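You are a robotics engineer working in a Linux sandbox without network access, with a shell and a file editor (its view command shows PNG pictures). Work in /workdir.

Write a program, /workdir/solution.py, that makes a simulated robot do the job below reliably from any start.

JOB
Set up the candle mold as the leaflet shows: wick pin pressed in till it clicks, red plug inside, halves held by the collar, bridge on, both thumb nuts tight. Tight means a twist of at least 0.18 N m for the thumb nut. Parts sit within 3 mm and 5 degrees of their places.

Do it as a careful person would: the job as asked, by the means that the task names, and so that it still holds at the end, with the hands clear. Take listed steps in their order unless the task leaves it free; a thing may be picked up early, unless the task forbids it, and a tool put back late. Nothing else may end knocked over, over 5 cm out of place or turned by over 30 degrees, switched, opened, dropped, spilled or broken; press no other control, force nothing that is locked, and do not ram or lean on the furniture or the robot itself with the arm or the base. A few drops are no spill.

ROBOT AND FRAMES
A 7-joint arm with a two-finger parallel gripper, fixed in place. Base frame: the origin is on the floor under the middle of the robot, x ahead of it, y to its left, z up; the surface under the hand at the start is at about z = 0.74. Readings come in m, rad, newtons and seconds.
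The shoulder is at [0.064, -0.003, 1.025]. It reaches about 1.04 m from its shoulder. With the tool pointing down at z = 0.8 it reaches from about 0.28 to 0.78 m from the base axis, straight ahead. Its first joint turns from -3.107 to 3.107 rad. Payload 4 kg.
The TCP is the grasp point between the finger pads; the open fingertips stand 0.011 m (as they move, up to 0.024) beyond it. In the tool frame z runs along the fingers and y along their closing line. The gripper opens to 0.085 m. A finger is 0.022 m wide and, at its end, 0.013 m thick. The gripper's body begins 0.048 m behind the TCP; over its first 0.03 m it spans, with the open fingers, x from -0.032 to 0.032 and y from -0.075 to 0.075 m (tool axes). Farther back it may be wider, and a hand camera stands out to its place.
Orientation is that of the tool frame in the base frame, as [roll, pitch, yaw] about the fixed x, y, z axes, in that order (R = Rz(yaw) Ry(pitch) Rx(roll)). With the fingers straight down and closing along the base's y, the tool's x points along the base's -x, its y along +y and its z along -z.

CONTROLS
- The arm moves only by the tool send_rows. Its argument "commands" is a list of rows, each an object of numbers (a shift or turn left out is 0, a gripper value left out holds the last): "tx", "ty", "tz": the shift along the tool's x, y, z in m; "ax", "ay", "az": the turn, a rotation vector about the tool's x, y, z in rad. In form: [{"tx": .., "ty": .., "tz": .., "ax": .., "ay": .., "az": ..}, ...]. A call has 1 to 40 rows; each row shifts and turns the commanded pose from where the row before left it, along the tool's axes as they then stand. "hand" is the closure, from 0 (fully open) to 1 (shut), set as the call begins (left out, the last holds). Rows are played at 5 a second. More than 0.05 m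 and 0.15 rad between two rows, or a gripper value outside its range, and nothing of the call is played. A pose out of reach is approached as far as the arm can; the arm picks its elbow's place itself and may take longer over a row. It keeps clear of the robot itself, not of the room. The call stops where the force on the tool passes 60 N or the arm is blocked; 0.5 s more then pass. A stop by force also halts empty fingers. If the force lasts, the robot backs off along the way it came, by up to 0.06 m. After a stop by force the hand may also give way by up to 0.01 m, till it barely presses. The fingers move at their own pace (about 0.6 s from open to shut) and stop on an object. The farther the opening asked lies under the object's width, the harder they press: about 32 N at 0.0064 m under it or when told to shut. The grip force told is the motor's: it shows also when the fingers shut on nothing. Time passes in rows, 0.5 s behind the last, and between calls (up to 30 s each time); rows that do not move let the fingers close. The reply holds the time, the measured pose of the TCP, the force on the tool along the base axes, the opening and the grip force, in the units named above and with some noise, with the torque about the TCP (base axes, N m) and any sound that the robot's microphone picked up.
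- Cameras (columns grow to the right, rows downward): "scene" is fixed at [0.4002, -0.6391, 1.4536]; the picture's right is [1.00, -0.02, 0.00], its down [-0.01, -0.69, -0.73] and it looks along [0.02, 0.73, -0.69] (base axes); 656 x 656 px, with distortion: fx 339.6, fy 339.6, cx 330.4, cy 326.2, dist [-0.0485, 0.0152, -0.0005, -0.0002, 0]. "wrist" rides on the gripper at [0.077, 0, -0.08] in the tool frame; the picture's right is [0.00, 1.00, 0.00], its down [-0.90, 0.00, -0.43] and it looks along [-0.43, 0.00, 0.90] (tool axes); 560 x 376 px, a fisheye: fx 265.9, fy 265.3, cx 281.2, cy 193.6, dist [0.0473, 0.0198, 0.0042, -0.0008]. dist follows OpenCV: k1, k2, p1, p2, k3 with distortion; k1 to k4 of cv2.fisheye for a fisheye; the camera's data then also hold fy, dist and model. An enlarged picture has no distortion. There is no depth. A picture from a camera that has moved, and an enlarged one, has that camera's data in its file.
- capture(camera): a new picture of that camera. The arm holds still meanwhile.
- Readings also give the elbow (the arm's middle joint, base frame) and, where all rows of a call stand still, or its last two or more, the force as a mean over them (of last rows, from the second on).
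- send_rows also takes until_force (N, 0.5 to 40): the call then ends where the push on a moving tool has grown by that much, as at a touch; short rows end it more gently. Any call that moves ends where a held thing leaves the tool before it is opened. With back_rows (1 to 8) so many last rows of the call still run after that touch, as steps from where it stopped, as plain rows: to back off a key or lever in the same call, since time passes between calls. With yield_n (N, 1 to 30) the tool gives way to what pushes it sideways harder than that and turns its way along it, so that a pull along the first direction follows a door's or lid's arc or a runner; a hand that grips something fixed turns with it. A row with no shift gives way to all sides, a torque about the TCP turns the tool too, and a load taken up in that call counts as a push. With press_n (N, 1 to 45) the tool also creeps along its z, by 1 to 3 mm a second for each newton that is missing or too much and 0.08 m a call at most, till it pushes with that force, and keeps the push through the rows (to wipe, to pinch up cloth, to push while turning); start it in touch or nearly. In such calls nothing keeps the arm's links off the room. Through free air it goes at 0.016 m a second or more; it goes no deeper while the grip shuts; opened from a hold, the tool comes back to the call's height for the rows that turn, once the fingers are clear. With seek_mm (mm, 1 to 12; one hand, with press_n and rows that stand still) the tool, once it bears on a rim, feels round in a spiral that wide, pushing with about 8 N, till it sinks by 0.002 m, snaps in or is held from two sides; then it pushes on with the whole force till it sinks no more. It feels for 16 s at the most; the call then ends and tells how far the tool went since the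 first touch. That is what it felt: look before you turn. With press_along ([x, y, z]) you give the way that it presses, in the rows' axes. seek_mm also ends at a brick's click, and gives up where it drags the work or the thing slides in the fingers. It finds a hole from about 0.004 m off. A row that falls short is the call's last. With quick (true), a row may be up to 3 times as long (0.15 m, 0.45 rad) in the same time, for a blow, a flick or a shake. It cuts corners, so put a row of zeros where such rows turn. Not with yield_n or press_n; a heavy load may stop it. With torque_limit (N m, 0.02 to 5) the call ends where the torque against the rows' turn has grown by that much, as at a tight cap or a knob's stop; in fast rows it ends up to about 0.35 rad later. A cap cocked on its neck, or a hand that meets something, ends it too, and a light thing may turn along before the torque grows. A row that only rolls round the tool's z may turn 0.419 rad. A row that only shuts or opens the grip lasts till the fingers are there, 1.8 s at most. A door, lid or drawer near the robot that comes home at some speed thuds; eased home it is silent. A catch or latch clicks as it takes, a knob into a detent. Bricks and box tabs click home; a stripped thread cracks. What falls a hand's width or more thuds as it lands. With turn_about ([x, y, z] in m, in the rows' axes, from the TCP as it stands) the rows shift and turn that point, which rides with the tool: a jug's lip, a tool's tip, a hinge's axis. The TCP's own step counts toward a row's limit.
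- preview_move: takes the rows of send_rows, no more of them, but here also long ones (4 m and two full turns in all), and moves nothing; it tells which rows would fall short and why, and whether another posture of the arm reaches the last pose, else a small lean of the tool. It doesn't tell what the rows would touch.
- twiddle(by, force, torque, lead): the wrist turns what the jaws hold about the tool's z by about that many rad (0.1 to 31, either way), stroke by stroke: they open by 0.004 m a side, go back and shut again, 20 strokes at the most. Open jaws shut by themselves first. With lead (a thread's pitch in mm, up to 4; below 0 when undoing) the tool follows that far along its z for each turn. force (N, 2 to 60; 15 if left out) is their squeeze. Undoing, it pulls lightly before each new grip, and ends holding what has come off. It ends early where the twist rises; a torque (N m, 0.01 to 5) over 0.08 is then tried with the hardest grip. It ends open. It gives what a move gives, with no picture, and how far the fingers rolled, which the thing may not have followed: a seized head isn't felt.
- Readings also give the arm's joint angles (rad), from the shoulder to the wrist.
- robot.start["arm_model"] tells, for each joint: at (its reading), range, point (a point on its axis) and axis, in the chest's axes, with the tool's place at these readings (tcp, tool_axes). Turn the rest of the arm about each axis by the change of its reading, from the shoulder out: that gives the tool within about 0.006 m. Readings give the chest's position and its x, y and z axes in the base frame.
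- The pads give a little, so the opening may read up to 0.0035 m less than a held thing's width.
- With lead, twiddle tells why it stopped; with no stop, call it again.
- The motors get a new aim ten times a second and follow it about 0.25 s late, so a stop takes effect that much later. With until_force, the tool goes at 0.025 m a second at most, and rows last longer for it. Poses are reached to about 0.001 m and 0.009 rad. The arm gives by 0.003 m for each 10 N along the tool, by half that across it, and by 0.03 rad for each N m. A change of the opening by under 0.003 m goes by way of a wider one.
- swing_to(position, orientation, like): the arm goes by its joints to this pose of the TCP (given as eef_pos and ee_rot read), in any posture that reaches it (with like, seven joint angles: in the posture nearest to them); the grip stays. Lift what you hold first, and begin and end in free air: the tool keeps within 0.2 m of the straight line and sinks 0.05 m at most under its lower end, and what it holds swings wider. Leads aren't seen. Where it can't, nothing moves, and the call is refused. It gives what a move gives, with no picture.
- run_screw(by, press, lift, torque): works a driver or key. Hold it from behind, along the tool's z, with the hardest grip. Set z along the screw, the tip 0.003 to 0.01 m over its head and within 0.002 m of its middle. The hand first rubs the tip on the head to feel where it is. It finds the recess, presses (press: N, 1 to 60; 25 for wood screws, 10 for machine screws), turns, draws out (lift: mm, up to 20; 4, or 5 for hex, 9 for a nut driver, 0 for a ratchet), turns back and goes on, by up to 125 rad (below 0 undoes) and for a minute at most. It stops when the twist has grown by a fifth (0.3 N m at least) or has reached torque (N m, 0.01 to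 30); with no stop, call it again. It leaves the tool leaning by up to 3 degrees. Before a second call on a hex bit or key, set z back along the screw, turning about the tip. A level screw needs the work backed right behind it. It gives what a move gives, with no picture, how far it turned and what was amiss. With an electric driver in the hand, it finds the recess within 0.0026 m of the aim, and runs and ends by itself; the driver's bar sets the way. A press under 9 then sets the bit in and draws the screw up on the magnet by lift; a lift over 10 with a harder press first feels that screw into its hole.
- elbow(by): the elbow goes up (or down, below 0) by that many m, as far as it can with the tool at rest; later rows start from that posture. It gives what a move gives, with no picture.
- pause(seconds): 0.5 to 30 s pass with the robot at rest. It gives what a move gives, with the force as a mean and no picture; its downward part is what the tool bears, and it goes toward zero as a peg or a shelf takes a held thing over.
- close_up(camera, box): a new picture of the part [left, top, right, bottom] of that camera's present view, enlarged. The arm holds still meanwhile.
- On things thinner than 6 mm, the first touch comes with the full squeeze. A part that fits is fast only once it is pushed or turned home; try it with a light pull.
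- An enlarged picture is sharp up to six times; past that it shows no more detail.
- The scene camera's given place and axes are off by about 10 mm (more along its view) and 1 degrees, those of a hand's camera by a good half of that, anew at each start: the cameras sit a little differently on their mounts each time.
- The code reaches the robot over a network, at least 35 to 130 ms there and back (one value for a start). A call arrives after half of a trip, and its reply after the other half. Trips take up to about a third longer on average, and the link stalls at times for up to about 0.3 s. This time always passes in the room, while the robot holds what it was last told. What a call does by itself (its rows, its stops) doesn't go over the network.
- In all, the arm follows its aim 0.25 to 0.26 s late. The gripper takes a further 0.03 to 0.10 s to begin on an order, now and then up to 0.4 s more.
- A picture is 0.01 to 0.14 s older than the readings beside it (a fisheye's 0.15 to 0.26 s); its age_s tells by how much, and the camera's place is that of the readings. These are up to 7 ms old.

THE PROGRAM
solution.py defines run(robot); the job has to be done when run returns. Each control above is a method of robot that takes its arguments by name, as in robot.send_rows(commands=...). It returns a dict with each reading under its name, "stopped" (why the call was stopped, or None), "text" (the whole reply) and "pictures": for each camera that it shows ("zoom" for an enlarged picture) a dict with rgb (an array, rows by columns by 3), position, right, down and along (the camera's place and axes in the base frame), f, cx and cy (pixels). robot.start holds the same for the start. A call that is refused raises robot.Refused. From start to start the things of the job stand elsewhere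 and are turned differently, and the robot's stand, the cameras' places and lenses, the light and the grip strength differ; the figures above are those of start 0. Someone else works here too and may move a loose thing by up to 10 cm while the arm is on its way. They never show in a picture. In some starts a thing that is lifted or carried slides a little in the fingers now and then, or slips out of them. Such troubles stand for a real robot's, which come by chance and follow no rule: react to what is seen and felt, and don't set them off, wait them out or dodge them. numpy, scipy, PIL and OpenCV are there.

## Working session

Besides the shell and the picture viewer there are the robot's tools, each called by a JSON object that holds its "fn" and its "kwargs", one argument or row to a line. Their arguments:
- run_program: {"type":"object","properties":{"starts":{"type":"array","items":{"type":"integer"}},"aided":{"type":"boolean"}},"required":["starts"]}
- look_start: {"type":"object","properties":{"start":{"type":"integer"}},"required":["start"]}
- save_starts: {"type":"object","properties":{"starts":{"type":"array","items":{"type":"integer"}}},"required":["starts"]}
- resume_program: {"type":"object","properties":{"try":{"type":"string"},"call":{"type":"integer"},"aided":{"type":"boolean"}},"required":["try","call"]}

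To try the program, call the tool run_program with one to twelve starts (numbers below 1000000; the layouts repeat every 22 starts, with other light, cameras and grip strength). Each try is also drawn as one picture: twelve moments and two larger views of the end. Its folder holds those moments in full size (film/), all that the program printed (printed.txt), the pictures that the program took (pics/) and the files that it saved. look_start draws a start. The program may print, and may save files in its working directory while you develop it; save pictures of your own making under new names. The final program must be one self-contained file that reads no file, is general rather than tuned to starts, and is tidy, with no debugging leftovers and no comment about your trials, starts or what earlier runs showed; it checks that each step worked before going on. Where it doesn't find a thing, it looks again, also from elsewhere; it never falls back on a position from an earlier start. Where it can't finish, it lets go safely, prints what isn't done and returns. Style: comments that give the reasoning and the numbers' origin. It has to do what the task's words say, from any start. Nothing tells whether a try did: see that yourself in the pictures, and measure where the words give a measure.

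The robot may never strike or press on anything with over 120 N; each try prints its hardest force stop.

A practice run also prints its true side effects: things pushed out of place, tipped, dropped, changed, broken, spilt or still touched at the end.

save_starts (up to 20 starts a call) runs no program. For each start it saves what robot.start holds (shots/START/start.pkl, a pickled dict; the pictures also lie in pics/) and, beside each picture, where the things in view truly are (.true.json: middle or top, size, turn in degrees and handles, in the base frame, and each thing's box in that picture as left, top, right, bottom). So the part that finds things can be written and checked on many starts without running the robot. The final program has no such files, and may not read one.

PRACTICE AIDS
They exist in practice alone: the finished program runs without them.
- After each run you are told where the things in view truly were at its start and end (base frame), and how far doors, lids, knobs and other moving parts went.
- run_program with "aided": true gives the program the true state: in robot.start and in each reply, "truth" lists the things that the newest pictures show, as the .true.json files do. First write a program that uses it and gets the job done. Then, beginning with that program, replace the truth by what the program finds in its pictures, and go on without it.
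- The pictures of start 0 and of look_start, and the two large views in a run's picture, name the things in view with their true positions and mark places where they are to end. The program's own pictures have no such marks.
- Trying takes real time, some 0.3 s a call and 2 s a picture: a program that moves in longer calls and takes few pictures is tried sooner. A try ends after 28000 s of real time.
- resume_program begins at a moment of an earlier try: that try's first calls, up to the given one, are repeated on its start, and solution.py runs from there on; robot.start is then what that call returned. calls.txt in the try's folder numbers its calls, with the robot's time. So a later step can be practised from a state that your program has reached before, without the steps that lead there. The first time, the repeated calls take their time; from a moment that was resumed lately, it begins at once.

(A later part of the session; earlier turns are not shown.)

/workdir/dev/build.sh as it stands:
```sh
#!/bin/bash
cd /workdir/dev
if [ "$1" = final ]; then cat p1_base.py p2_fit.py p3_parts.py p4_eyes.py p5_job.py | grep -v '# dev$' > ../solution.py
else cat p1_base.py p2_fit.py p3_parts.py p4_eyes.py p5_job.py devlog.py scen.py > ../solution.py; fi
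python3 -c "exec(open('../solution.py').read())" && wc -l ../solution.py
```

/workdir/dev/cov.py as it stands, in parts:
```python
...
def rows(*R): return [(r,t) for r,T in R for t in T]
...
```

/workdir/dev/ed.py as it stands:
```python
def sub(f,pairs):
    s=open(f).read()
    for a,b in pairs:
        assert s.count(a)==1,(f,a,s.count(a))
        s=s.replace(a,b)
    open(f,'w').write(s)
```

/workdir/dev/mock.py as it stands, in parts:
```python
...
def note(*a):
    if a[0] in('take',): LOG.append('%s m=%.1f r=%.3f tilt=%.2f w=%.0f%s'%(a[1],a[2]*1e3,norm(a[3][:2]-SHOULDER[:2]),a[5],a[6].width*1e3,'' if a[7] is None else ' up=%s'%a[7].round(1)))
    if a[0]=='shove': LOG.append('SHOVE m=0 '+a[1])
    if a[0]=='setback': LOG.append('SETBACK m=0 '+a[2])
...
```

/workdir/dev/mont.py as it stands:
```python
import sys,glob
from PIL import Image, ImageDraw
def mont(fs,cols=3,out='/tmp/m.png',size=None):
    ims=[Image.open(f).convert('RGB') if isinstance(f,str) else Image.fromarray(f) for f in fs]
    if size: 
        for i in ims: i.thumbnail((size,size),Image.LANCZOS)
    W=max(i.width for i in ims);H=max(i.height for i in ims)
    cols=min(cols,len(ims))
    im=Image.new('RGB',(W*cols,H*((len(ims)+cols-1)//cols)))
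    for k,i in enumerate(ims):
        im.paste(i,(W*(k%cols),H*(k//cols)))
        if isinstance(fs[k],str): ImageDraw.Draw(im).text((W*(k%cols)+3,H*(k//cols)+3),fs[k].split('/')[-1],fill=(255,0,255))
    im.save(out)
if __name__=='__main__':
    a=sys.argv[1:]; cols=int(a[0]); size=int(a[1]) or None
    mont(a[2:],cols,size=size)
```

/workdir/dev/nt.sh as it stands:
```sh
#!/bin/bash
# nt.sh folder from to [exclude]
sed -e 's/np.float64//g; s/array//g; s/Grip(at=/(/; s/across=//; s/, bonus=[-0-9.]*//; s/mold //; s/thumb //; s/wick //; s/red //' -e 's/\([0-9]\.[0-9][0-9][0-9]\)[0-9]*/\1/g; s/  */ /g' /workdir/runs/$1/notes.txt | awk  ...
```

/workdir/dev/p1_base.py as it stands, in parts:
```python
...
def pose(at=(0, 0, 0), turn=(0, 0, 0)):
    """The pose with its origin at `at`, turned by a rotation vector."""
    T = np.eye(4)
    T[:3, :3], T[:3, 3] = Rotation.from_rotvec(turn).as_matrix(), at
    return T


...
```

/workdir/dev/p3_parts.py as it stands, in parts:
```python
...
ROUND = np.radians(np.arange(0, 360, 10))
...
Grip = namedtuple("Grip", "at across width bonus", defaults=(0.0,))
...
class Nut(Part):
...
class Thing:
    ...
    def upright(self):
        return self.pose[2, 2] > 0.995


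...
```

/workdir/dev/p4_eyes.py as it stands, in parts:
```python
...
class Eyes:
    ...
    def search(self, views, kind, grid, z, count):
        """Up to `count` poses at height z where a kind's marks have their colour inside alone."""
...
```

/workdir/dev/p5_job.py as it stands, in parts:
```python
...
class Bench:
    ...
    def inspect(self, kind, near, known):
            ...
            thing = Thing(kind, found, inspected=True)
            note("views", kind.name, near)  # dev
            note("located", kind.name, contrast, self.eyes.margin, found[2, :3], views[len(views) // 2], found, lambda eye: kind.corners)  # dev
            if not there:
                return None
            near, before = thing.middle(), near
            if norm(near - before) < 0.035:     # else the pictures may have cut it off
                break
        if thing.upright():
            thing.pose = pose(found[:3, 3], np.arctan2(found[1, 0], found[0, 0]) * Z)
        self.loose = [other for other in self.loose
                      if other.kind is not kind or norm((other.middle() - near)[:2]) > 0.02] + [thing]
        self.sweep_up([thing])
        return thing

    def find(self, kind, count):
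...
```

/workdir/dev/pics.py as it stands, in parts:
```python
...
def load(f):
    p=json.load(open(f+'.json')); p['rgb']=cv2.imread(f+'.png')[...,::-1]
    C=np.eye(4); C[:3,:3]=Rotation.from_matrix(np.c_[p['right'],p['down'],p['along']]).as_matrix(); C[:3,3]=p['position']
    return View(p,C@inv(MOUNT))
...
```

```bash
cd /workdir/dev; python3 - <<'E'
from ed import sub
sub('p5_job.py',[
("""        if thing.upright():
            thing.pose = pose(found[:3, 3], np.arctan2(found[1, 0], found[0, 0]) * Z)
""","""        if thing.upright():
            at, floor = found[:3, 3], self.floor(found[None, :3, 3])[0]
            thing.pose = pose((*at[:2], at[2] if at[2] > floor + 0.004 else floor),
                              np.arctan2(found[1, 0], found[0, 0]) * Z)
        elif kind.alike is ROUND:       # spun till its y lies level, for the fingers to close along
            thing.pose = found @ pose(turn=np.arctan2(found[2, 1], found[2, 0]) * Z)
""")])
E
cd ..; dev/nt.sh 033_start118 676 1150 | grep -E "take|setback|STOP|shove|drop|shut" | head -50; python3 - <<'E'
import re,glob
from collections import Counter,defaultdict
S=defaultdict(Counter); per={}
for f in sorted(glob.glob('/workdir/runs/0[23]*/notes.txt')):
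    if int(f.split('/')[-2][:3])<24: continue
    cur=None; rows=[]
    for l in open(f):
        m=re.search(r'\] take (.*?) -?\d\.\d+ .*tilt (-?[\d.]+) Grip.*width=([\d.]+).*?\) (None|\[.*\])',l)
        if m:
            if cur and cur[-1]=='held': rows.append((cur[0],'ok'))
            cur=[(m[1],m[3],'own' if m[4]=='None' and abs(float(m[2]))<.55 else 'catch'),'new']
        elif cur and '] shut' in l: cur[1]='held'
        elif cur and '## drop' in l: cur=None
        elif cur and 'setback' in l:
            if cur[1]=='held': rows.append((cur[0],'slip' if 'slipped' in l else 'miss' if 'missed' in l else 'ok'))
            cur=None
    slippy=any(r[1]=='slip' for r in rows)
    for k,o in rows: S[k][o+('*' if slippy and o=='ok' else '')]+=1
    per[f.split('/')[-2]]=(sum(r[1]=='slip' for r in rows),len(rows))
for k in sorted(S): print(k,dict(S[k]))
print(per)
E
```

```text
[677 t=1560] take half 0.010 [0.62 0.37 0.74] tilt 0.000 ((0.011, 0, 0.064), ([0., 1., 0.]), width=0.045) None
[689 t=1579] shut half 0.046
 !! [692 t=1583] ['heard: thud', 'STOP stopped in row 10: the held thing left the tool; the commanded pose is now the measuone']
[692 t=1583] setback stand the second half the half slipped out of the fingers
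[734 t=1662] take half -0.002 [0.61 0.3 0.77] tilt -0.600 ((0.002, 0, 0.03), ([-0., -1., -0.]), width=0.061) [0. 0. 1.]
[744 t=1699] shut half 0.062
 !! [746 t=1702] ['STOP stopped in row 2: the held thing left the tool; the commanded pose is now the measuone']
[746 t=1702] setback stand the second half the half slipped out of the fingers
[786 t=1776] take half -0.002 [0.6 0.3 0.77] tilt -0.600 ((0.002, 0, 0.03), ([-0., -1., -0.]), width=0.061) [0. 0. 1.]
[796 t=1811] shut half 0.062
[802 t=1837] take half 0.009 [0.57 0.3 0.74] tilt 0.000 ((0.011, 0, 0.064), ([0., 1., 0.]), width=0.045) None
[814 t=1857] shut half 0.045
 !! [817 t=1863] ['heard: thud', 'STOP stopped in row 14: the held thing left the tool; the commanded pose is now the measuone']
[817 t=1863] setback stand the second half the half slipped out of the fingers
[858 t=1938] take half -0.007 [0.6 0.21 0.77] tilt 0.000 ((0.003, 0, 0.064), ([0., 1., 0.]), width=0.045) [-1. -0. 0.]
[867 t=1978] shut half 0.046
 !! [869 t=1986] ['heard: thud', 'STOP stopped in row 15: the held thing left the tool; the commanded pose is now the measuone']
[869 t=1986] setback stand the second half the half slipped out of the fingers
[909 t=2058] take half -0.002 [0.54 0.24 0.77] tilt -0.600 ((0.002, 0, 0.03), ([-0., -1., -0.]), width=0.061) [0. 0. 1.]
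[918 t=2090] shut half 0.062
[924 t=2115] take half 0.009 [0.54 0.27 0.74] tilt 0.000 ((0.011, 0, 0.064), ([0., 1., 0.]), width=0.045) None
[935 t=2134] shut half 0.046
 !! [938 t=2140] ['heard: thud', 'STOP stopped in row 17: the held thing left the tool; the commanded pose is now the measuone']
[938 t=2140] setback stand the second half the half slipped out of the fingers
[980 t=2216] take half -0.007 [0.63 0.1 0.77] tilt 0.000 ((0.003, 0, 0.064), ([0., 1., 0.]), width=0.045) [-1. -0. 0.]
[989 t=2256] shut half 0.046
[1005 t=2296] take half -0.001 [0.53 0.12 0.77] tilt 1.000 ((0.003, 0, 0.064), ([0., 1., 0.]), width=0.045) [0. 0. 1.]
[1014 t=2337] shut half 0.046
 !! [1015 t=2340] ['STOP stopped in row 6: the held thing left the tool; the commanded pose is now the measuone']
[1015 t=2340] setback stand the second half the half slipped out of the fingers
[1056 t=2418] take half -0.001 [0.54 0.11 0.77] tilt 1.000 ((0.003, 0, 0.064), ([0., 1., 0.]), width=0.045) [0. 0. 1.]
[1066 t=2464] shut half 0.046
[1072 t=2488] take half 0.010 [0.53 0.18 0.74] tilt 0.000 ((0.011, 0, 0.064), ([0., 1., 0.]), width=0.045) None
[1086 t=2505] shut half 0.046
[1114 t=2544] take collar 0.008 [0.57 0.02 0.74] tilt 0.000 ((0, 0, 0.013), ([0., 1., 0.]), width=0.058) None
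[1128 t=2565] shut collar 0.058
('bridge', '0.012', 'catch') {'ok*': 13, 'slip': 2}
('bridge', '0.02', 'catch') {'ok*': 8, 'miss': 1}
('bridge', '0.02', 'own') {'ok': 15, 'slip': 7, 'ok*': 15}
('collar', '0.058', 'own') {'ok': 16, 'ok*': 12}
('mold half', '0.009', 'catch') {'ok': 1}
('mold half', '0.044', 'catch') {'ok*': 1}
('mold half', '0.0457', 'catch') {'ok*': 27, 'slip': 10, 'ok': 17}
('mold half', '0.0457', 'own') {'ok*': 33, 'slip': 16, 'ok': 36}
('mold half', '0.061', 'catch') {'ok*': 12, 'ok': 3, 'miss': 1, 'slip': 3}
('red plug', '0.037', 'catch') {'ok*': 2, 'ok': 2}
('red plug', '0.037', 'own') {'ok*': 15, 'ok': 15, 'slip': 1}
('thumb nut', '0.0278', 'catch') {'ok': 17, 'ok*': 4, 'slip': 3}
('thumb nut', '0.0278', 'own') {'ok': 13, 'slip': 3, 'ok*': 11}
('wick pin', '0.005', 'catch') {'ok*': 12, 'slip': 4, 'ok': 11, 'miss': 6}
('wick pin', '0.005', 'own') {'ok': 13, 'ok*': 10}
{'024_start70': (5, 17), '024_start71': (0, 8), '024_start72': (1, 2), '024_start73': (0, 8), '025_start70': (1, 11), '025_start72': (3, 13), '025_start74': (0, 10), '025_start75': (0, 6), '026_start76': (6, 19), '026_start77': (2, 13), '026_start78': (0, 11), '026_start79': (0, 8), '028_start100': (2, 12), '028_start102': (0, 8), '029_start103': (1, 15), '029_start104': (2, 16), '029_start105': (2, 20), '029_start106': (0, 8), '031_start107': (2, 9), '032_start108': (3, 12), '032_start109': (0, 1), '032_start110': (1, 10), '032_start111': (0, 11), '032_start112': (0, 10), '032_start113': (0, 14), '032_start114': (0, 12), '032_start115': (0, 6), '033_start116': (4, 15), '033_start117': (0, 9), '033_start118': (7, 21), '033_start119': (4, 14), '033_start120': (3, 12), '033_start121': (0, 10), '033_start122': (0, 7), '033_start123': (0, 13)}
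```

```bash
cd /workdir/dev; (OMP_NUM_THREADS=1 python3 mock.py 0 1 2 3 4 5 6 7 8 9 10 > /tmp/m1.txt 2>&1 &); OMP_NUM_THREADS=1 python3 mock.py 11 12 13 14 15 16 17 18 19 20 21 > /tmp/m2.txt 2>&1; sleep 15; cat /tmp/m1.txt /tmp/m2.txt | grep -v "set up" | tr '|' '\n' | grep -E "up=|!!|SET|SHOVE|Error|m=[0-5]\.|m=-"; grep -c "set up" /tmp/m1.txt /tmp/m2.txt
cat > scen.py <<'E'
def _scenario(rng):
    names=[k.name for k in (Pin,Plug,Half,Collar,Bridge,Nut)]
    _INJ.append([Nut.name,'present',2,round(rng.uniform(.3,.9),2)])
    _INJ.append([Nut.name,'check_foot',0,round(rng.uniform(.88,1),2)])
    for k in rng.choice(5,1,p=np.array([1,1.5,2,1.2,1.3])/7):
        ph=[('check_foot',0),('check_foot',1),('present',2),('present',3),('bring',0)][rng.choice(5,p=[.4,.3,.15,.08,.07])]
        _INJ.append([names[k],*ph,round(rng.uniform(.7,1),2)])
    note('inject',str(_INJ))
E
./build.sh
```

```text
   t=451 wick pin m=5.9 r=0.808 tilt=-0.50 w=5 
   t=486 wick pin m=5.7 r=0.855 tilt=-0.50 w=5 
 mold half m=2.8 r=0.820 tilt=0.40 w=46 up=[0. 0. 1.] 
 mold half m=2.4 r=0.748 tilt=-0.20 w=46 up=[0. 0. 1.] 
   t=447 wick pin m=5.9 r=0.835 tilt=-0.50 w=5 
   t=483 wick pin m=5.9 r=0.829 tilt=-0.50 w=5 
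 mold half m=-4.6 r=0.870 tilt=1.00 w=44 up=[0. 0. 1.] 
   t=451 wick pin m=5.9 r=0.835 tilt=-0.50 w=5 
 bridge m=5.6 r=0.638 tilt=0.00 w=20
   t=444 wick pin m=5.7 r=0.855 tilt=-0.50 w=5 
 mold half m=1.8 r=0.716 tilt=-0.20 w=46 up=[0. 0. 1.] 
/tmp/m1.txt:11
/tmp/m2.txt:11
1727 ../solution.py
```

{"fn": "run_program", "kwargs": {
  "starts": [124,125,126,127,128,129,130,131],
  "aided": true
}}

```text
start 124: the program ran to its end; ended at 1189 s after 501 calls; force stops 0; side effects: none; picture: runs/035_start124/film.png
truly, at the start (base frame, m): mold plug middle [0.549, 0.318, 0.749], turned 18.0 degrees; mold half middle [0.761, 0.139, 0.78], turned 108.0 degrees; mold half middle [0.591, 0.388, 0.78], turned -180.0 degrees; mold collar middle [0.529, -0.029, 0.749], turned -42.0 degrees; wick bridge middle [0.754, -0.023, 0.746], turned -64.0 degrees; wick pin middle [0.709, 0.406, 0.804], turned 180.0 degrees; thumb nut middle [0.628, 0.01, 0.748], turned 133.0 degrees; thumb nut middle [0.761, -0.144, 0.748], turned 128.0 degrees; mold foot middle [0.64, 0.17, 0.799], turned -90.0 degrees; clay wheel bead middle [0.58, -0.235, 0.748], turned -70.0 degrees; clay bowl bead middle [0.67, -0.235, 0.751], turned -70.0 degrees; clay ball bead middle [0.58, -0.32, 0.755], turned -70.0 degrees
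truly, at the end (base frame, m): mold plug middle [0.64, 0.17, 0.765], turned -4.0 degrees; mold half middle [0.64, 0.158, 0.796], turned -90.0 degrees; mold half middle [0.641, 0.182, 0.796], turned 90.0 degrees; mold collar middle [0.64, 0.17, 0.813], turned -62.0 degrees; wick bridge middle [0.641, 0.169, 0.842], turned -90.0 degrees; wick pin middle [0.64, 0.17, 0.803], turned 161.0 degrees; thumb nut middle [0.64, 0.118, 0.856], turned 93.0 degrees; thumb nut middle [0.64, 0.222, 0.856], turned 127.0 degrees; mold foot middle [0.64, 0.17, 0.799], turned -90.0 degrees
press the pin in: the wick pin slipped out of the fingers
start the first nut: the thumb nut slipped out of the fingers
start the second nut: the thumb nut slipped out of the fingers
The mold is set up.

start 125: the program ran to its end; ended at 1925 s after 765 calls; force stops 0; side effects: none; picture: runs/035_start125/film.png
truly, at the start (base frame, m): mold plug middle [0.464, 0.254, 0.749], turned -57.0 degrees; mold half middle [0.586, 0.405, 0.78], turned 98.0 degrees; mold half middle [0.655, 0.239, 0.78], turned 84.0 degrees; mold collar middle [0.563, 0.025, 0.749], turned -16.0 degrees; wick bridge middle [0.742, -0.028, 0.746], turned 175.0 degrees; wick pin middle [0.759, 0.356, 0.804], turned 180.0 degrees; thumb nut middle [0.531, -0.07, 0.748], turned 159.0 degrees; thumb nut middle [0.634, -0.073, 0.748], turned 83.0 degrees; mold foot middle [0.69, 0.12, 0.799], turned -90.0 degrees
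truly, at the end (base frame, m): mold plug middle [0.689, 0.12, 0.765], turned -98.0 degrees; mold half middle [0.69, 0.132, 0.796], turned 90.0 degrees; mold half middle [0.69, 0.109, 0.796], turned -90.0 degrees; mold collar middle [0.69, 0.12, 0.813], turned -37.0 degrees; wick bridge middle [0.69, 0.12, 0.842], turned 90.0 degrees; wick pin middle [0.69, 0.12, 0.802], turned 172.0 degrees; thumb nut middle [0.69, 0.172, 0.856], turned 49.0 degrees; thumb nut middle [0.69, 0.068, 0.856], turned 140.0 degrees; mold foot middle [0.69, 0.12, 0.799], turned -90.0 degrees
lay the bridge on: the bridge slipped out of the fingers
start the first nut: the thumb nut slipped out of the fingers
start the first nut: the thumb nut slipped out of the fingers
start the second nut: the thumb nut isn't in its place
The mold is set up.

start 126: the program ran to its end; ended at 1538 s after 636 calls; force stops 0; side effects: none; picture: runs/035_start126/film.png
truly, at the start (base frame, m): mold plug middle [0.524, 0.082, 0.749], turned 139.0 degrees; mold half middle [0.514, 0.187, 0.78], turned 49.0 degrees; mold half middle [0.732, -0.017, 0.78], turned 178.0 degrees; mold collar middle [0.454, -0.004, 0.749], turned -94.0 degrees; wick bridge middle [0.684, -0.132, 0.746], turned -172.0 degrees; wick pin middle [0.708, 0.306, 0.804], turned 180.0 degrees; thumb nut middle [0.641, -0.251, 0.748], turned 180.0 degrees; thumb nut middle [0.671, -0.188, 0.748], turned 76.0 degrees; mold foot middle [0.64, 0.07, 0.799], turned -90.0 degrees
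truly, at the end (base frame, m): mold plug middle [0.64, 0.071, 0.765], turned 139.0 degrees; mold half middle [0.64, 0.082, 0.796], turned 90.0 degrees; mold half middle [0.64, 0.059, 0.796], turned -90.0 degrees; mold collar middle [0.641, 0.07, 0.813], turned -124.0 degrees; wick bridge middle [0.64, 0.071, 0.842], turned -90.0 degrees; wick pin middle [0.64, 0.07, 0.802], turned 175.0 degrees; thumb nut middle [0.64, 0.122, 0.856], turned -180.0 degrees; thumb nut middle [0.64, 0.018, 0.856], turned 53.0 degrees; mold foot middle [0.64, 0.07, 0.799], turned -90.0 degrees
press the pin in: the wick pin slipped out of the fingers
stand the first half: the mold half slipped out of the fingers
stand the second half: the fingers missed the mold half
start the first nut: the thumb nut slipped out of the fingers
start the second nut: the thumb nut slipped out of the fingers
The mold is set up.

start 127: the program ran to its end; ended at 1940 s after 668 calls; force stops 0; side effects: none; picture: runs/035_start127/film.png
truly, at the start (base frame, m): mold plug middle [0.585, 0.192, 0.749], turned -83.0 degrees; mold half middle [0.629, 0.289, 0.78], turned -88.0 degrees; mold half middle [0.469, 0.277, 0.78], turned 104.0 degrees; mold collar middle [0.511, 0.008, 0.749], turned 164.0 degrees; wick bridge middle [0.709, -0.094, 0.746], turned -85.0 degrees; wick pin middle [0.708, 0.306, 0.804], turned 180.0 degrees; thumb nut middle [0.517, -0.078, 0.748], turned -94.0 degrees; thumb nut middle [0.575, -0.14, 0.748], turned -65.0 degrees; mold foot middle [0.64, 0.07, 0.799], turned -90.0 degrees
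truly, at the end (base frame, m): mold plug middle [0.64, 0.07, 0.765], turned -111.0 degrees; mold half middle [0.641, 0.081, 0.796], turned 88.0 degrees; mold half middle [0.641, 0.058, 0.796], turned -92.0 degrees; mold collar middle [0.641, 0.07, 0.813], turned 143.0 degrees; wick bridge middle [0.64, 0.069, 0.842], turned -91.0 degrees; wick pin middle [0.64, 0.069, 0.802], turned 148.0 degrees; thumb nut middle [0.639, 0.017, 0.856], turned 129.0 degrees; thumb nut middle [0.641, 0.121, 0.856], turned -73.0 degrees; mold foot middle [0.64, 0.069, 0.799], turned -91.0 degrees
put the plug on: the red plug slipped out of the fingers
start the first nut: the thumb nut slipped out of the fingers
start the first nut: the thumb nut slipped out of the fingers
tighten the second nut: the nut doesn't come tight
The mold is set up.

start 128: the program ran to its end; ended at 1932 s after 756 calls; force stops 0; side effects: none; picture: runs/035_start128/film.png
truly, at the start (base frame, m): mold plug middle [0.46, 0.132, 0.749], turned 121.0 degrees; mold half middle [0.651, 0.325, 0.78], turned 147.0 degrees; mold half middle [0.639, 0.229, 0.78], turned -23.0 degrees; mold collar middle [0.513, -0.055, 0.749], turned -56.0 degrees; wick bridge middle [0.705, -0.126, 0.746], turned 33.0 degrees; wick pin middle [0.708, 0.256, 0.804], turned 180.0 degrees; thumb nut middle [0.509, -0.239, 0.748], turned -136.0 degrees; thumb nut middle [0.642, -0.311, 0.748], turned 80.0 degrees; clay wheel bead middle [0.58, -0.385, 0.748], turned -70.0 degrees; clay bowl bead middle [0.67, -0.385, 0.751], turned -70.0 degrees; clay ball bead middle [0.58, -0.47, 0.755], turned -70.0 degrees; clay barrel bead middle [0.66, -0.47, 0.749], turned -70.0 degrees; mold foot middle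 [0.64, 0.02, 0.799], turned -90.0 degrees; clay bird middle [0.735, -0.43, 0.763], turned -90.0 degrees
truly, at the end (base frame, m): mold plug middle [0.639, 0.02, 0.765], turned 93.0 degrees; mold half middle [0.64, 0.008, 0.796], turned -90.0 degrees; mold half middle [0.64, 0.031, 0.796], turned 90.0 degrees; mold collar middle [0.64, 0.02, 0.813], turned -76.0 degrees; wick bridge middle [0.641, 0.019, 0.842], turned 90.0 degrees; wick pin middle [0.64, 0.019, 0.802], turned 140.0 degrees; thumb nut middle [0.64, 0.071, 0.856], turned -162.0 degrees; thumb nut middle [0.64, -0.033, 0.856], turned -168.0 degrees; mold foot middle [0.64, 0.019, 0.799], turned -90.0 degrees
put the plug on: the red plug slipped out of the fingers
start the first nut: the thumb nut slipped out of the fingers
start the first nut: the thumb nut slipped out of the fingers
start the first nut: the thumb nut slipped out of the fingers
start the second nut: the thumb nut slipped out of the fingers
The mold is set up.

start 129: the program ran to its end; ended at 1470 s after 574 calls; force stops 0; side effects: none; picture: runs/035_start129/film.png
truly, at the start (base frame, m): mold plug middle [0.607, 0.219, 0.749], turned 22.0 degrees; mold half middle [0.517, 0.191, 0.78], turned -136.0 degrees; mold half middle [0.473, 0.101, 0.78], turned -38.0 degrees; mold collar middle [0.539, -0.126, 0.749], turned 34.0 degrees; wick bridge middle [0.676, -0.098, 0.746], turned 159.0 degrees; wick pin middle [0.708, 0.306, 0.804], turned -180.0 degrees; thumb nut middle [0.521, -0.242, 0.748], turned 64.0 degrees; thumb nut middle [0.685, -0.199, 0.748], turned 33.0 degrees; clay wheel bead middle [0.58, -0.335, 0.748], turned -70.0 degrees; clay ball bead middle [0.58, -0.42,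 0.755], turned -70.0 degrees
truly, at the end (base frame, m): mold plug middle [0.64, 0.071, 0.765], turned 4.0 degrees; mold half middle [0.639, 0.059, 0.796], turned -91.0 degrees; mold half middle [0.64, 0.082, 0.796], turned 89.0 degrees; mold collar middle [0.64, 0.07, 0.813], turned 33.0 degrees; wick bridge middle [0.64, 0.071, 0.842], turned 90.0 degrees; wick pin middle [0.64, 0.07, 0.803], turned 44.0 degrees; thumb nut middle [0.64, 0.122, 0.856], turned 40.0 degrees; thumb nut middle [0.64, 0.018, 0.856], turned 26.0 degrees; mold foot middle [0.64, 0.07, 0.799], turned -90.0 degrees
press the pin in: the wick pin slipped out of the fingers
start the first nut: the thumb nut slipped out of the fingers
start the first nut: the thumb nut slipped out of the fingers
The mold is set up.

start 130: the program ran to its end; ended at 1756 s after 745 calls; force stops 0; side effects: none; picture: runs/035_start130/film.png
truly, at the start (base frame, m): mold plug middle [0.446, 0.465, 0.749], turned -51.0 degrees; mold half middle [0.493, 0.377, 0.78], turned 27.0 degrees; mold half middle [0.535, 0.212, 0.78], turned 12.0 degrees; mold collar middle [0.604, 0.13, 0.749], turned -91.0 degrees; wick bridge middle [0.71, 0.124, 0.746], turned 75.0 degrees; wick pin middle [0.709, 0.556, 0.804], turned 180.0 degrees; thumb nut middle [0.587, 0.058, 0.748], turned 129.0 degrees; thumb nut middle [0.53, 0.036, 0.748], turned -63.0 degrees; clay wheel bead middle [0.58, -0.085, 0.748], turned -70.0 degrees; clay bowl bead middle [0.67, -0.085, 0.751], turned -70.0 degrees; clay ball bead middle [0.58, -0.17, 0.755], turned -70.0 degrees; mold foot middle [0.64, 0.32, 0.799], turned -90.0 degrees; clay barrel bead middle [0.66, -0.17, 0.749], turned -70.0 degrees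; clay bird middle [0.735, -0.13, 0.763], turned -90.0 degrees
truly, at the end (base frame, m): mold plug middle [0.64, 0.319, 0.765], turned -106.0 degrees; mold half middle [0.639, 0.33, 0.796], turned 90.0 degrees; mold half middle [0.64, 0.308, 0.796], turned -90.0 degrees; mold collar middle [0.64, 0.319, 0.813], turned -90.0 degrees; wick bridge middle [0.639, 0.319, 0.842], turned 90.0 degrees; wick pin middle [0.64, 0.319, 0.803], turned -171.0 degrees; thumb nut middle [0.64, 0.371, 0.856], turned 137.0 degrees; thumb nut middle [0.64, 0.267, 0.856], turned -132.0 degrees; mold foot middle [0.64, 0.319, 0.799], turned -90.0 degrees; clay wheel bead middle [0.58, -0.085, 0.748], turned -70.0 degrees
put the plug on: the red plug isn't where it was
lay the bridge on: the bridge slipped out of the fingers
start the first nut: the thumb nut slipped out of the fingers
start the first nut: the thumb nut slipped out of the fingers
start the first nut: the thumb nut slipped out of the fingers
The mold is set up.

start 131: the program ran to its end; ended at 1435 s after 588 calls; force stops 0; side effects: none; picture: runs/035_start131/film.png
truly, at the start (base frame, m): mold plug middle [0.504, 0.175, 0.749], turned -28.0 degrees; mold half middle [0.713, 0.283, 0.78], turned 51.0 degrees; mold half middle [0.773, 0.125, 0.78], turned 56.0 degrees; mold collar middle [0.623, -0.017, 0.749], turned -99.0 degrees; wick bridge middle [0.755, -0.13, 0.746], turned -91.0 degrees; wick pin middle [0.709, 0.356, 0.804], turned 180.0 degrees; thumb nut middle [0.542, -0.089, 0.748], turned 73.0 degrees; thumb nut middle [0.492, -0.015, 0.748], turned 55.0 degrees; clay wheel bead middle [0.58, -0.285, 0.748], turned -70.0 degrees; clay ball bead middle [0.58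, -0.37, 0.755], turned -70.0 degrees; clay bowl bead middle [0.67, -0.285, 0.751], turned -70.0 degrees; clay barrel bead middle [0.66, -0.37, 0.749], turned -70.0 degrees
truly, at the end (base frame, m): mold plug middle [0.64, 0.12, 0.765], turned -62.0 degrees; mold half middle [0.641, 0.132, 0.796], turned 90.0 degrees; mold half middle [0.64, 0.108, 0.796], turned -90.0 degrees; mold collar middle [0.64, 0.12, 0.813], turned -99.0 degrees; wick bridge middle [0.641, 0.12, 0.842], turned -90.0 degrees; wick pin middle [0.64, 0.12, 0.803], turned 151.0 degrees; thumb nut middle [0.64, 0.068, 0.856], turned 83.0 degrees; thumb nut middle [0.64, 0.172, 0.856], turned 123.0 degrees; mold foot middle [0.64, 0.12, 0.799], turned -90.0 degrees
lay the bridge on: the bridge slipped out of the fingers
start the first nut: the thumb nut slipped out of the fingers
start the first nut: the thumb nut slipped out of the fingers
The mold is set up.
```

```bash
cd /workdir; n=$(dev/nt.sh 035_start125 0 9999 | grep "isn't in its place" | sed 's/\[\([0-9]*\).*/\1/'); dev/nt.sh 035_start125 $((n-110)) $((n+60)) | grep -v -E "traces|foot 0"; echo; n=$(dev/nt.sh 035_start126 0 9999 | grep "missed" | sed 's/\[\([0-9]*\).*/\1/'); dev/nt.sh 035_start126 $((n-50)) $((n+60)) | grep -v -E "traces|foot 0"; echo; n=$(dev/nt.sh 035_start127 0 9999 | grep "come tight" | sed 's/\[\([0-9]*\).*/\1/'); dev/nt.sh 035_start127 $((n-150)) $((n+60)) | grep -v -E "traces|foot 0"; grep -c shove runs/035*/notes.txt
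```

```text
[526 t=1048] sits nut 0.833 [0.03 0.19 6.77] [-0.88 -0.67 0. ] | err [ 0. -0.3 0.3] tilt 1.1/0
 !! [532 t=1102] ['fingers rolled: 10.996']
[532 t=1102] twist [ -0.2 51.9 120.45] 
 !! [534 t=1150] ['fingers rolled: 10.996']
[534 t=1150] twist [ -0.1 52.5 120.35] 
 !! [536 t=1207] ['fingers rolled: 10.996']
[536 t=1207] twist [ 0.1 52.1 119.85] 
 !! [538 t=1237] ['fingers rolled: 5.079', 'STOP the twist at the wrist rose to the torque asked for']
[538 t=1237] twist [ -0. 51.9 120.25] the twist at the wrist rose to the torque asked for
[546 t=1248] sits nut 0.725 [ 0.16 -0.02 0.64] [-0.32 -0.73 0. ] | err [0.3 0. 0.2] tilt 0.8/0
[546 t=1248] take nut -0.010 [0.62 0.08 0.75] tilt -0.000 ((0, 0, 0.013), ([0., 1., 0.]), width=0.027) [ 1. -0. -0.]
[555 t=1294] shut nut 0.027
[571 t=1344] located nut 0.889 0.780 [ 1. 0. -0.01] | err [-0.5 0. 0.5] tilt 90.7/90
[571 t=1344] take nut -0.001 [0.53 0.07 0.75] tilt -0.600 ((0, 0, 0.013), ([0., 1., 0.]), width=0.027) [0. 0. 1.]
[580 t=1393] shut nut 0.028
[596 t=1435] edged nut 0.857 0.998 | err [ 0.3 -0.1 0.6] tilt 0.2/0
[596 t=1435] located nut 0.905 1.090 [-0. -0. 1.] | err [ 0.3 -0.1 0.6] tilt 0.2/0
[596 t=1435] take nut 0.008 [0.53 0.06 0.74] tilt 0.000 ((0, 0, 0.013), ([0., 1., 0.]), width=0.027) None
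[598 t=1456] sight nut 1.000 [ 0.52 -0.13 0. ] | err [ 0.8 -0.3 0. ] tilt 0.0/0
[602 t=1464] sight nut 1.000 [-0.45 -0.03 0. ] | err [ 0.3 -0.3 0. ] tilt 0.0/0
[610 t=1473] shut nut 0.028
[611 t=1473] hold nut 1.000 1.000 [-0.29 0.41 0. ] [-0. -0. 0.] | err [-0.3 0. 0. ] tilt 0.0/0
[616 t=1478] hold nut 1.000 0.183 [-0.38 0.06 0.53] [ 0.2 0.04 -0. ] | err [ 0.2 -0. 0.6] tilt 0.2/0
[619 t=1483] feel nut [0. 0. 0.] [-0.32 0.71 10.14] [0.0, 0.2, 0.5]
[621 t=1483] hold nut 1.000 0.183 [ 0.01 0.01 -0.07] [0.08 0.02 0. ] | err [-0.2 0.6 0.3] tilt 0.4/0
[623 t=1486] feel nut [0. 0. 0.] [-0.14 -0.44 8.76] [-0.7, 1.0, -0.7]
[625 t=1487] hold nut 1.000 0.117 [-0.07 0.01 -0. ] [ 0.01 0.35 -0. ] | err [ 0.1 -0.3 0.4] tilt 0.0/0
[629 t=1492] feel nut [-0.87 -0.5 0. ] [-0.17 -0.78 6.76] [0.2, 1.2, -3.5]
[636 t=1499] sits nut 0.217 [0.41 1.53 2.88] [-0.17 0.22 -0. ] | err [-2.4 -5.5 -2.6] tilt 0.3/61
[636 t=1499] setback start the second nut the nut isn't in its place
[645 t=1513] sits nut 0.200 [0.07 2.11 5.65] [ 0.06 0.71 -0. ] | err [-3.6 -5. 0.2] tilt 0.7/61
[671 t=1561] located nut 0.705 0.990 [-0.01 0.85 0.52] | err [-0.3 0.2 0.5] tilt 58.4/61
[671 t=1561] take nut 0.000 [0.69 0.07 0.86] tilt -0.200 ((0, 0, 0.013), ([0., 1., 0.]), width=0.027) [0. 0. 1.]
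[678 t=1592] shut nut 0.028
[694 t=1638] edged nut 0.933 1.000 | err [-0.2 -0.2 0.2] tilt 0.6/0
[694 t=1638] located nut 0.828 0.910 [0.01 0. 1. ] | err [-0.2 -0.2 0.2] tilt 0.6/0
[694 t=1638] take nut 0.008 [ 0.71 -0.06 0.74] tilt 0.000 ((0, 0, 0.013), ([0., 1., 0.]), width=0.027) None
[696 t=1658] sight nut 1.000 [ 0.05 -0.24 0. ] | err [-0.1 -0.4 0. ] tilt 0.0/0

[214 t=430] located half 0.859 1.370 [-1. 0.09 -0.02] | err [0.2 0.4 1.5] tilt 91.1/90
[214 t=430] take half 0.009 [0.51 0.18 0.74] tilt 0.000 ((0.003, 0, 0.064), ([0., 1., 0.]), width=0.045) None
[216 t=461] sight half 0.861 [ 0.36 -0.75 0. ] | err [-0.1 -0.5 -0.1] tilt 0.0/0
[220 t=466] sight half 0.852 [0.44 0.01 0. ] | err [ 0.3 -0.5 -0.1] tilt 0.0/0
[224 t=472] shut half 0.046
[225 t=472] hold half 0.828 0.828 [-0.15 -0.17 0. ] [-0. -0. 0.1] | err [ 0.3 -0.7 -0.1] tilt 0.0/0
[231 t=478] hold half 0.836 0.828 [ 0.1 -0.17 0.1 ] [-0.14 -0.17 -0.08] | err [ 0.6 -0.3 0.4] tilt 0.1/0
[242 t=495] feel half [0. 0. 0.] [ 0.5 -0.76 0.61] [0.3, -0.1, 3.2]
[249 t=507] sits half 0.820 [ 0.42 -0.44 0.61] [-0.68 -0.26 0.07] | err [0.8 0. 0. ] tilt 0.7/0
[249 t=507] take half -0.008 [ 0.75 -0.02 0.76] tilt -0.000 ((0.002, 0, 0.03), ([0., 1., 0.]), width=0.061) [-1. -0. 0.]
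[256 t=525] shut half 0.000
[256 t=525] setback stand the second half the fingers missed the half
[266 t=539] sits half 0.832 [0.82 0.05 0.47] [-0.63 -0.21 0.16] | err [ 0.8 0.1 -0.1] tilt 0.7/0
[271 t=545] sits half 0.066 [ 1.1 0.92 -6.89] [-0.69 -0.53 -1.44] | err [ 0.4 -25.3 -7.4] tilt 0.9/0
[298 t=607] located half 0.832 1.360 [-1. -0.1 -0.03] | err [0.5 0.3 1.8] tilt 91.6/90
[298 t=607] take half -0.008 [ 0.72 -0.06 0.77] tilt -0.600 ((0.003, 0, 0.064), ([-0., -1., -0.]), width=0.045) [0. 0. 1.]
[305 t=653] shut half 0.046
[311 t=677] take half 0.009 [ 0.54 -0.19 0.74] tilt 0.000 ((0.011, 0, 0.064), ([0., 1., 0.]), width=0.045) None
[314 t=686] sight half 0.885 [-2.47 -3.86 0. ] | err [ 0. 0.4 -0.1] tilt 0.0/0

[485 t=1022] shut nut 0.027
[486 t=1022] hold nut 0.983 0.983 [ 0.12 -0.08 0. ] [-0. -0. 0.] | err [-0.1 -0.1 0.1] tilt 0.0/1
[491 t=1027] hold nut 0.983 0.150 [-0.22 0.17 0.33] [ 0.66 -0.21 -0. ] | err [-0.2 -0.3 0. ] tilt 0.9/1
[494 t=1032] feel nut [0. 0. 0.] [ 0.03 -0.08 7.74] [-0.7, 1.6, -1.2]
[496 t=1032] hold nut 1.000 0.183 [0.03 0.07 0.06] [ 0.13 -0.27 -0. ] | err [-0.4 0.2 -0.1] tilt 0.1/0
[501 t=1038] feel nut [0. 0. 0.] [-0.06 -0.33 6.9 ] [0.1, 1.0, 0.5]
[508 t=1045] sits nut 0.767 [0.03 0.17 6.94] [-0.09 0.25 0. ] | err [ 0.3 -0.2 0.5] tilt 0.3/0
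 !! [517 t=1101] ['fingers rolled: 10.996']
[517 t=1101] twist [ -0.12 51.95 119.8 ] 
 !! [519 t=1148] ['fingers rolled: 10.996']
[519 t=1148] twist [ -0.03 52.75 120.6 ] 
 !! [521 t=1205] ['fingers rolled: 10.996']
[521 t=1205] twist [ -0.23 52.45 120.1 ] 
 !! [525 t=1245] ['fingers rolled: 4.974', 'STOP the twist at the wrist rose to the torque asked for']
[525 t=1245] twist [ -0.33 52.65 121.8 ] the twist at the wrist rose to the torque asked for
[532 t=1256] sits nut 0.900 [0.2 0.18 0.54] [-0.33 0.48 -0. ] | err [-0.3 -0.1 0.1] tilt 0.6/0
[532 t=1256] take nut -0.008 [ 0.46 -0. 0.76] tilt -0.600 ((0, 0, 0.013), ([0., 1., 0.]), width=0.027) [ 1. 0. -0.]
[538 t=1281] shut nut 0.028
[556 t=1334] located nut 0.918 0.820 [-0.05 -1. -0.01] | err [-0. -0.1 0.4] tilt 90.3/90
[556 t=1334] take nut -0.001 [ 0.47 -0.03 0.75] tilt -0.600 ((0, 0, 0.013), ([0., 1., 0.]), width=0.027) [0. 0. 1.]
[566 t=1378] shut nut 0.028
[583 t=1426] edged nut 0.947 0.999 | err [0.4 0.2 0.3] tilt 0.1/0
[583 t=1426] located nut 0.884 1.050 [-0. -0. 1.] | err [0.4 0.2 0.3] tilt 0.1/0
[583 t=1426] take nut 0.008 [ 0.47 -0.02 0.74] tilt 0.000 ((0, 0, 0.013), ([0., 1., 0.]), width=0.027) None
[585 t=1448] sight nut 1.000 [0.21 0. 0. ] | err [0.6 0.2 0.1] tilt 0.0/0
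[589 t=1455] sight nut 1.000 [-0.02 -0.02 0. ] | err [0.6 0.2 0.1] tilt 0.0/0
[596 t=1464] shut nut 0.028
[597 t=1464] hold nut 0.983 0.983 [ 0.19 -0.28 0. ] [ 0. -0. 0.] | err [-0.7 0. 0.1] tilt 0.0/0
[602 t=1469] hold nut 1.000 0.183 [-0.28 0.02 0.31] [ 0.04 0.13 -0. ] | err [-0.1 0.1 0.2] tilt 0.4/0
[607 t=1475] feel nut [0. 0. 0.] [-0.09 -0.1 6.71] [-0.2, 0.2, 0.1]
[614 t=1482] sits nut 0.683 [ 0.59 -0.75 7.1 ] [-0.84 -0.21 0. ] | err [ 0.6 -0.7 0.7] tilt 0.9/0
 !! [621 t=1526] ['fingers rolled: 10.996']
[621 t=1526] twist [ -0.04 -51.44 120.1 ] 
 !! [626 t=1586] ['fingers rolled: 10.996']
[626 t=1586] twist [ -0.04 -52.14 120.8 ] 
 !! [628 t=1634] ['fingers rolled: 10.996']
[628 t=1634] twist [ -0.53 -52.35 119.3 ] 
 !! [630 t=1712] ['fingers rolled: 9.826', 'STOP it turns too hard, or the strokes slip, at about 0.23 N m']
[630 t=1712] twist [ 0.06 -52.24 121.2 ] it turns too hard, or the strokes slip, at about 0.23 N m
[632 t=1714] setback tighten the second nut the nut doesn't come tight
 !! [641 t=1782] ['fingers rolled: 10.996']
[641 t=1782] twist [ -0.21 -52.09 123.4 ] 
 !! [644 t=1844] ['fingers rolled: 8.709', 'STOP the twist at the wrist rose to the torque asked for']
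[644 t=1844] twist [ -0.8 -52.59 121.6 ] the twist at the wrist rose to the torque asked for
[651 t=1857] sits nut 0.833 [-0.66 -0.71 0.65] [-0.61 0.47 0. ] | err [ 0.2 -0.1 0.3] tilt 0.8/0
 !! [658 t=1924] ['fingers rolled: 10.821', 'STOP the twist at the wrist rose to the torque asked for']
[658 t=1924] twist [ 0.13 52.13 122.2 ] the twist at the wrist rose to the torque asked for
[665 t=1933] sits nut 0.883 [ 0.3 -0.01 1.04] [ 0.01 0.64 -0. ] | err [ 0.2 -0. 0.6] tilt 0.6/0
runs/035_start124/notes.txt:0
runs/035_start125/notes.txt:0
runs/035_start126/notes.txt:0
runs/035_start127/notes.txt:0
runs/035_start128/notes.txt:0
runs/035_start129/notes.txt:0
runs/035_start130/notes.txt:0
runs/035_start131/notes.txt:0
```

```bash
cd /workdir; python3 - <<'E'
import pickle,numpy as np
np.set_printoptions(precision=4,suppress=True,linewidth=200)
L=pickle.load(open('runs/035_start125/log.pkl','rb'))
for i in range(614,637):
    n,kw,r=L[i]
    if 'eef_pos' in r: print(i,n,len(kw.get('commands',[])),kw.get('hand'),np.array(r['eef_pos']),np.array(r['ee_rot']),r['gripper_width'],r['ft_force'],r['stopped'] and r['stopped'][:60],[l for l in r['text'].split('\n') if 'heard' in l])
    for t in r.get('truth') or []:
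        if t['name'] in('thumb nut',) and r['pictures'] and t['centre'][1]<.1: print('     nut',t['centre'],t.get('tilt'))
print([t for t in L[636][2]['truth'] if t['name']=='mold foot'])
E
grep -h "feel thumb" runs/03[2-5]*/notes.txt | sed 's/.*nut//' | awk '{print}' | head -70; python3 dev/mont.py 3 420 runs/035_start125/n62[15]_hold.jpg runs/035_start125/n636_sits.jpg
```

```text
     nut [0.691, 0.08, 0.884] 0
615 send_rows 3 None [0.6911 0.0674 0.9039] [-3.14   0.003  1.574] 0.0276 [-0.6, 0.3, -0.9] None []
     nut [0.691, 0.068, 0.882] 0
617 send_rows 3 None [0.6906 0.0668 0.8909] [-3.14   0.003  1.573] 0.0276 [-0.2, -0.5, -0.5] None []
618 send_rows 2 None [0.6907 0.0673 0.891 ] [-3.14   0.004  1.574] 0.0276 [-0.3, 0.3, -0.9] None []
619 send_rows 6 None [0.6919 0.0675 0.887 ] [-3.135 -0.004  1.574] 0.0276 [0.0, 0.2, 0.5] stopped in row 6: the force on the tool changed by as much a []
620 send_rows 1 None [0.6918 0.0679 0.8907] [-3.135 -0.004  1.574] 0.0276 [-0.3, 0.3, -0.2] None []
     nut [0.692, 0.068, 0.869] 0
622 send_rows 2 None [0.6913 0.0672 0.8914] [-3.135  0.009  1.583] 0.0276 [0.6, -0.6, 0.1] None []
623 send_rows 6 None [0.6908 0.0677 0.8857] [-3.133  0.009  1.583] 0.0276 [-0.7, 1.0, -0.7] stopped in row 6: the force on the tool changed by as much a []
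624 send_rows 1 None [0.6911 0.0672 0.8908] [-3.135  0.009  1.583] 0.0276 [0.3, 0.1, -0.5] None []
     nut [0.691, 0.068, 0.869] 0
626 send_rows 2 None [0.6909 0.0666 0.8896] [-3.135  0.009  1.574] 0.0276 [0.9, 0.3, 0.5] None []
627 send_rows 2 None [0.69   0.0675 0.8892] [-3.135  0.009  1.574] 0.0276 [-0.5, 0.7, 0.2] None []
628 send_rows 2 None [0.69   0.0674 0.8891] [-3.135  0.009  1.574] 0.0276 [-1.0, 0.1, -0.5] None []
629 send_rows 5 None [0.6904 0.0676 0.8837] [-3.135  0.007  1.574] 0.0276 [0.2, 1.2, -3.5] stopped in row 5: the force on the tool changed by as much a []
630 send_rows 3 0.4729411764705883 [0.6902 0.0662 0.8863] [-3.135  0.007  1.574] 0.0446 [0.8, -0.6, 0.5] None []
631 send_rows 1 None [0.69   0.0675 0.9024] [-3.135  0.007  1.574] 0.0446 [0.1, 0.1, 0.0] None []
632 send_rows 4 0.0 [0.6917 0.0088 0.9042] [3.141 0.004 1.575] 0.0847 [0.0, 0.8, -0.2] None []
633 send_rows 4 None [0.6306 0.0083 0.9032] [3.141 0.004 1.575] 0.0847 [0.5, 0.6, 0.4] None []
     nut [0.694, 0.075, 0.861] 61
635 send_rows 6 None [0.7534 0.0095 0.9032] [-3.14   0.004  1.575] 0.0847 [-0.3, 1.2, -0.6] None []
     nut [0.694, 0.075, 0.861] 61
[{'name': 'mold foot', 'centre': [0.69, 0.12, 0.799], 'size': [0.15, 0.1, 0.118], 'yaw': -90.0, 'tilt': 0, 'foot_top_z': [0.74, 0.858]}]
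 [0. 0. 0.] [-0.72 -0.81  8.14] [0.2, 0.4, 0.3]
 [0. 0. 0.] [-1.07 -0.8  10.87] [2.3, 1.8, -0.9]
 [-0.87 -0.5   0.  ] [-0.52 -0.54 13.44] [2.1, 2.8, 0.6]
 [ 0. -1.  0.] [-0.01  0.01 12.34] [-1.3, -0.2, 0.9]
 [ 0.87 -0.5   0.  ] [-0.93 -0.05 11.36] [-0.8, -0.4, 0.9]
 [0.87 0.5  0.  ] [-0.74  0.36 11.34] [-0.9, -0.4, -0.1]
 [0. 1. 0.] [-0.94 -0.66  8.41] [0.8, -0.2, -0.1]
 [-0.87  0.5   0.  ] [-0.87 -0.86  9.46] [2.5, 1.4, 0.4]
 [-1.85 -0.77  0.  ] [ 2.48 -0.67 14.42] [-0.7, -1.2, 1.6]
 [-0.77 -1.85  0.  ] [ 1.63 -0.31 13.25] [-0.4, 0.5, 0.1]
 [ 0.77 -1.85  0.  ] [1.06 0.19 9.89] [-0.6, 0.2, 0.5]
 [ 1.85 -0.77  0.  ] [-0.23  2.05 10.68] [-1.0, -0.8, 0.6]
 [1.85 0.77 0.  ] [-2.45  1.27 10.61] [1.1, 0.5, -0.1]
 [0.77 1.85 0.  ] [-1.18 -0.69 10.28] [-0.9, -0.4, -0.2]
 [-0.77  1.85  0.  ] [-1.04 -1.77  9.88] [-1.2, -0.5, 0.2]
 [-1.85  0.77  0.  ] [ 0.9  -1.39  6.79] [0.1, 0.8, -0.2]
 [0. 0. 0.] [-0.19 -0.02  6.82] [0.3, -0.7, 0.4]
 [0. 0. 0.] [-0.44 -0.27  6.88] [0.5, -0.3, 0.9]
 [0. 0. 0.] [-0.35  0.07  6.79] [-1.0, -0.2, 3.1]
 [0. 0. 0.] [-0.25  0.35  7.01] [-0.8, 0.3, 3.7]
 [0. 0. 0.] [-0.03 -0.14  6.94] [0.3, 0.8, -0.1]
 [0. 0. 0.] [-0.17 -0.03  7.33] [-0.8, 0.7, -0.2]
 [0. 0. 0.] [-0.51 -0.37  7.08] [1.9, -0.3, 0.9]
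 [0. 0. 0.] [-0.3  -0.22  6.98] [1.1, 0.7, -0.3]
 [0. 0. 0.] [-0.39 -0.35  7.11] [0.9, 0.3, 0.2]
 [0. 0. 0.] [-0.   -0.25  6.79] [0.5, 0.8, 0.2]
 [0. 0. 0.] [-0.61  0.05  6.83] [-1.2, -0.8, 3.4]
 [0. 0. 0.] [0.22 0.49 6.53] [0.2, -0.6, 0.1]
 [0. 0. 0.] [-0.19  0.35  7.12] [0.7, 1.5, 0.0]
 [0. 0. 0.] [-0.29 -0.03  7.06] [-0.8, 0.6, 1.1]
 [0. 0. 0.] [-0.03  0.14  6.81] [0.1, -0.1, -0.2]
 [0. 0. 0.] [-0.53  0.03  6.85] [-0.2, 0.4, -0.9]
 [0. 0. 0.] [-0.54 -0.78  6.99] [1.4, -0.2, -0.2]
 [0. 0. 0.] [-0.1  -0.03  7.1 ] [1.0, 0.7, 0.1]
 [0. 0. 0.] [ 0.4  -0.05  6.95] [1.1, 0.3, -0.1]
 [0. 0. 0.] [-0.33  0.02  6.85] [-0.3, 0.0, 0.4]
 [0. 0. 0.] [-0.32  0.71 10.14] [0.0, 0.2, 0.5]
 [0. 0. 0.] [-0.14 -0.44  8.76] [-0.7, 1.0, -0.7]
 [-0.87 -0.5   0.  ] [-0.17 -0.78  6.76] [0.2, 1.2, -3.5]
 [0. 0. 0.] [-0.21 -0.21  6.94] [0.0, -0.3, -0.4]
 [0. 0. 0.] [-0.6  -0.29  7.03] [0.9, -0.1, 0.8]
 [0. 0. 0.] [ 0.03 -0.08  7.74] [-0.7, 1.6, -1.2]
 [0. 0. 0.] [-0.06 -0.33  6.9 ] [0.1, 1.0, 0.5]
 [0. 0. 0.] [-0.09 -0.1   6.71] [-0.2, 0.2, 0.1]
 [0. 0. 0.] [ 0.31 -0.1   9.07] [0.3, -0.5, 0.6]
 [0. 0. 0.] [-0.66  0.1   7.2 ] [0.4, 0.1, 1.2]
 [0. 0. 0.] [ 0.24 -0.09  7.  ] [0.1, -0.4, 0.5]
 [0. 0. 0.] [ 0.37 -0.2   8.74] [-0.7, 1.3, -0.9]
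 [0. 0. 0.] [ 0.16 -0.34  6.64] [-0.2, -0.5, -0.3]
 [0. 0. 0.] [-0.35 -0.01  6.79] [0.0, 1.0, -0.2]
 [0. 0. 0.] [-0.26  0.17  6.8 ] [-1.2, 0.0, 0.2]
 [0. 0. 0.] [-0.49 -0.12  7.09] [-0.4, 1.0, 0.8]
 [0. 0. 0.] [-0.03  0.58  6.91] [-0.2, 0.2, 0.9]
 [0. 0. 0.] [-0.28 -0.01  7.04] [0.4, 0.0, 0.7]
```

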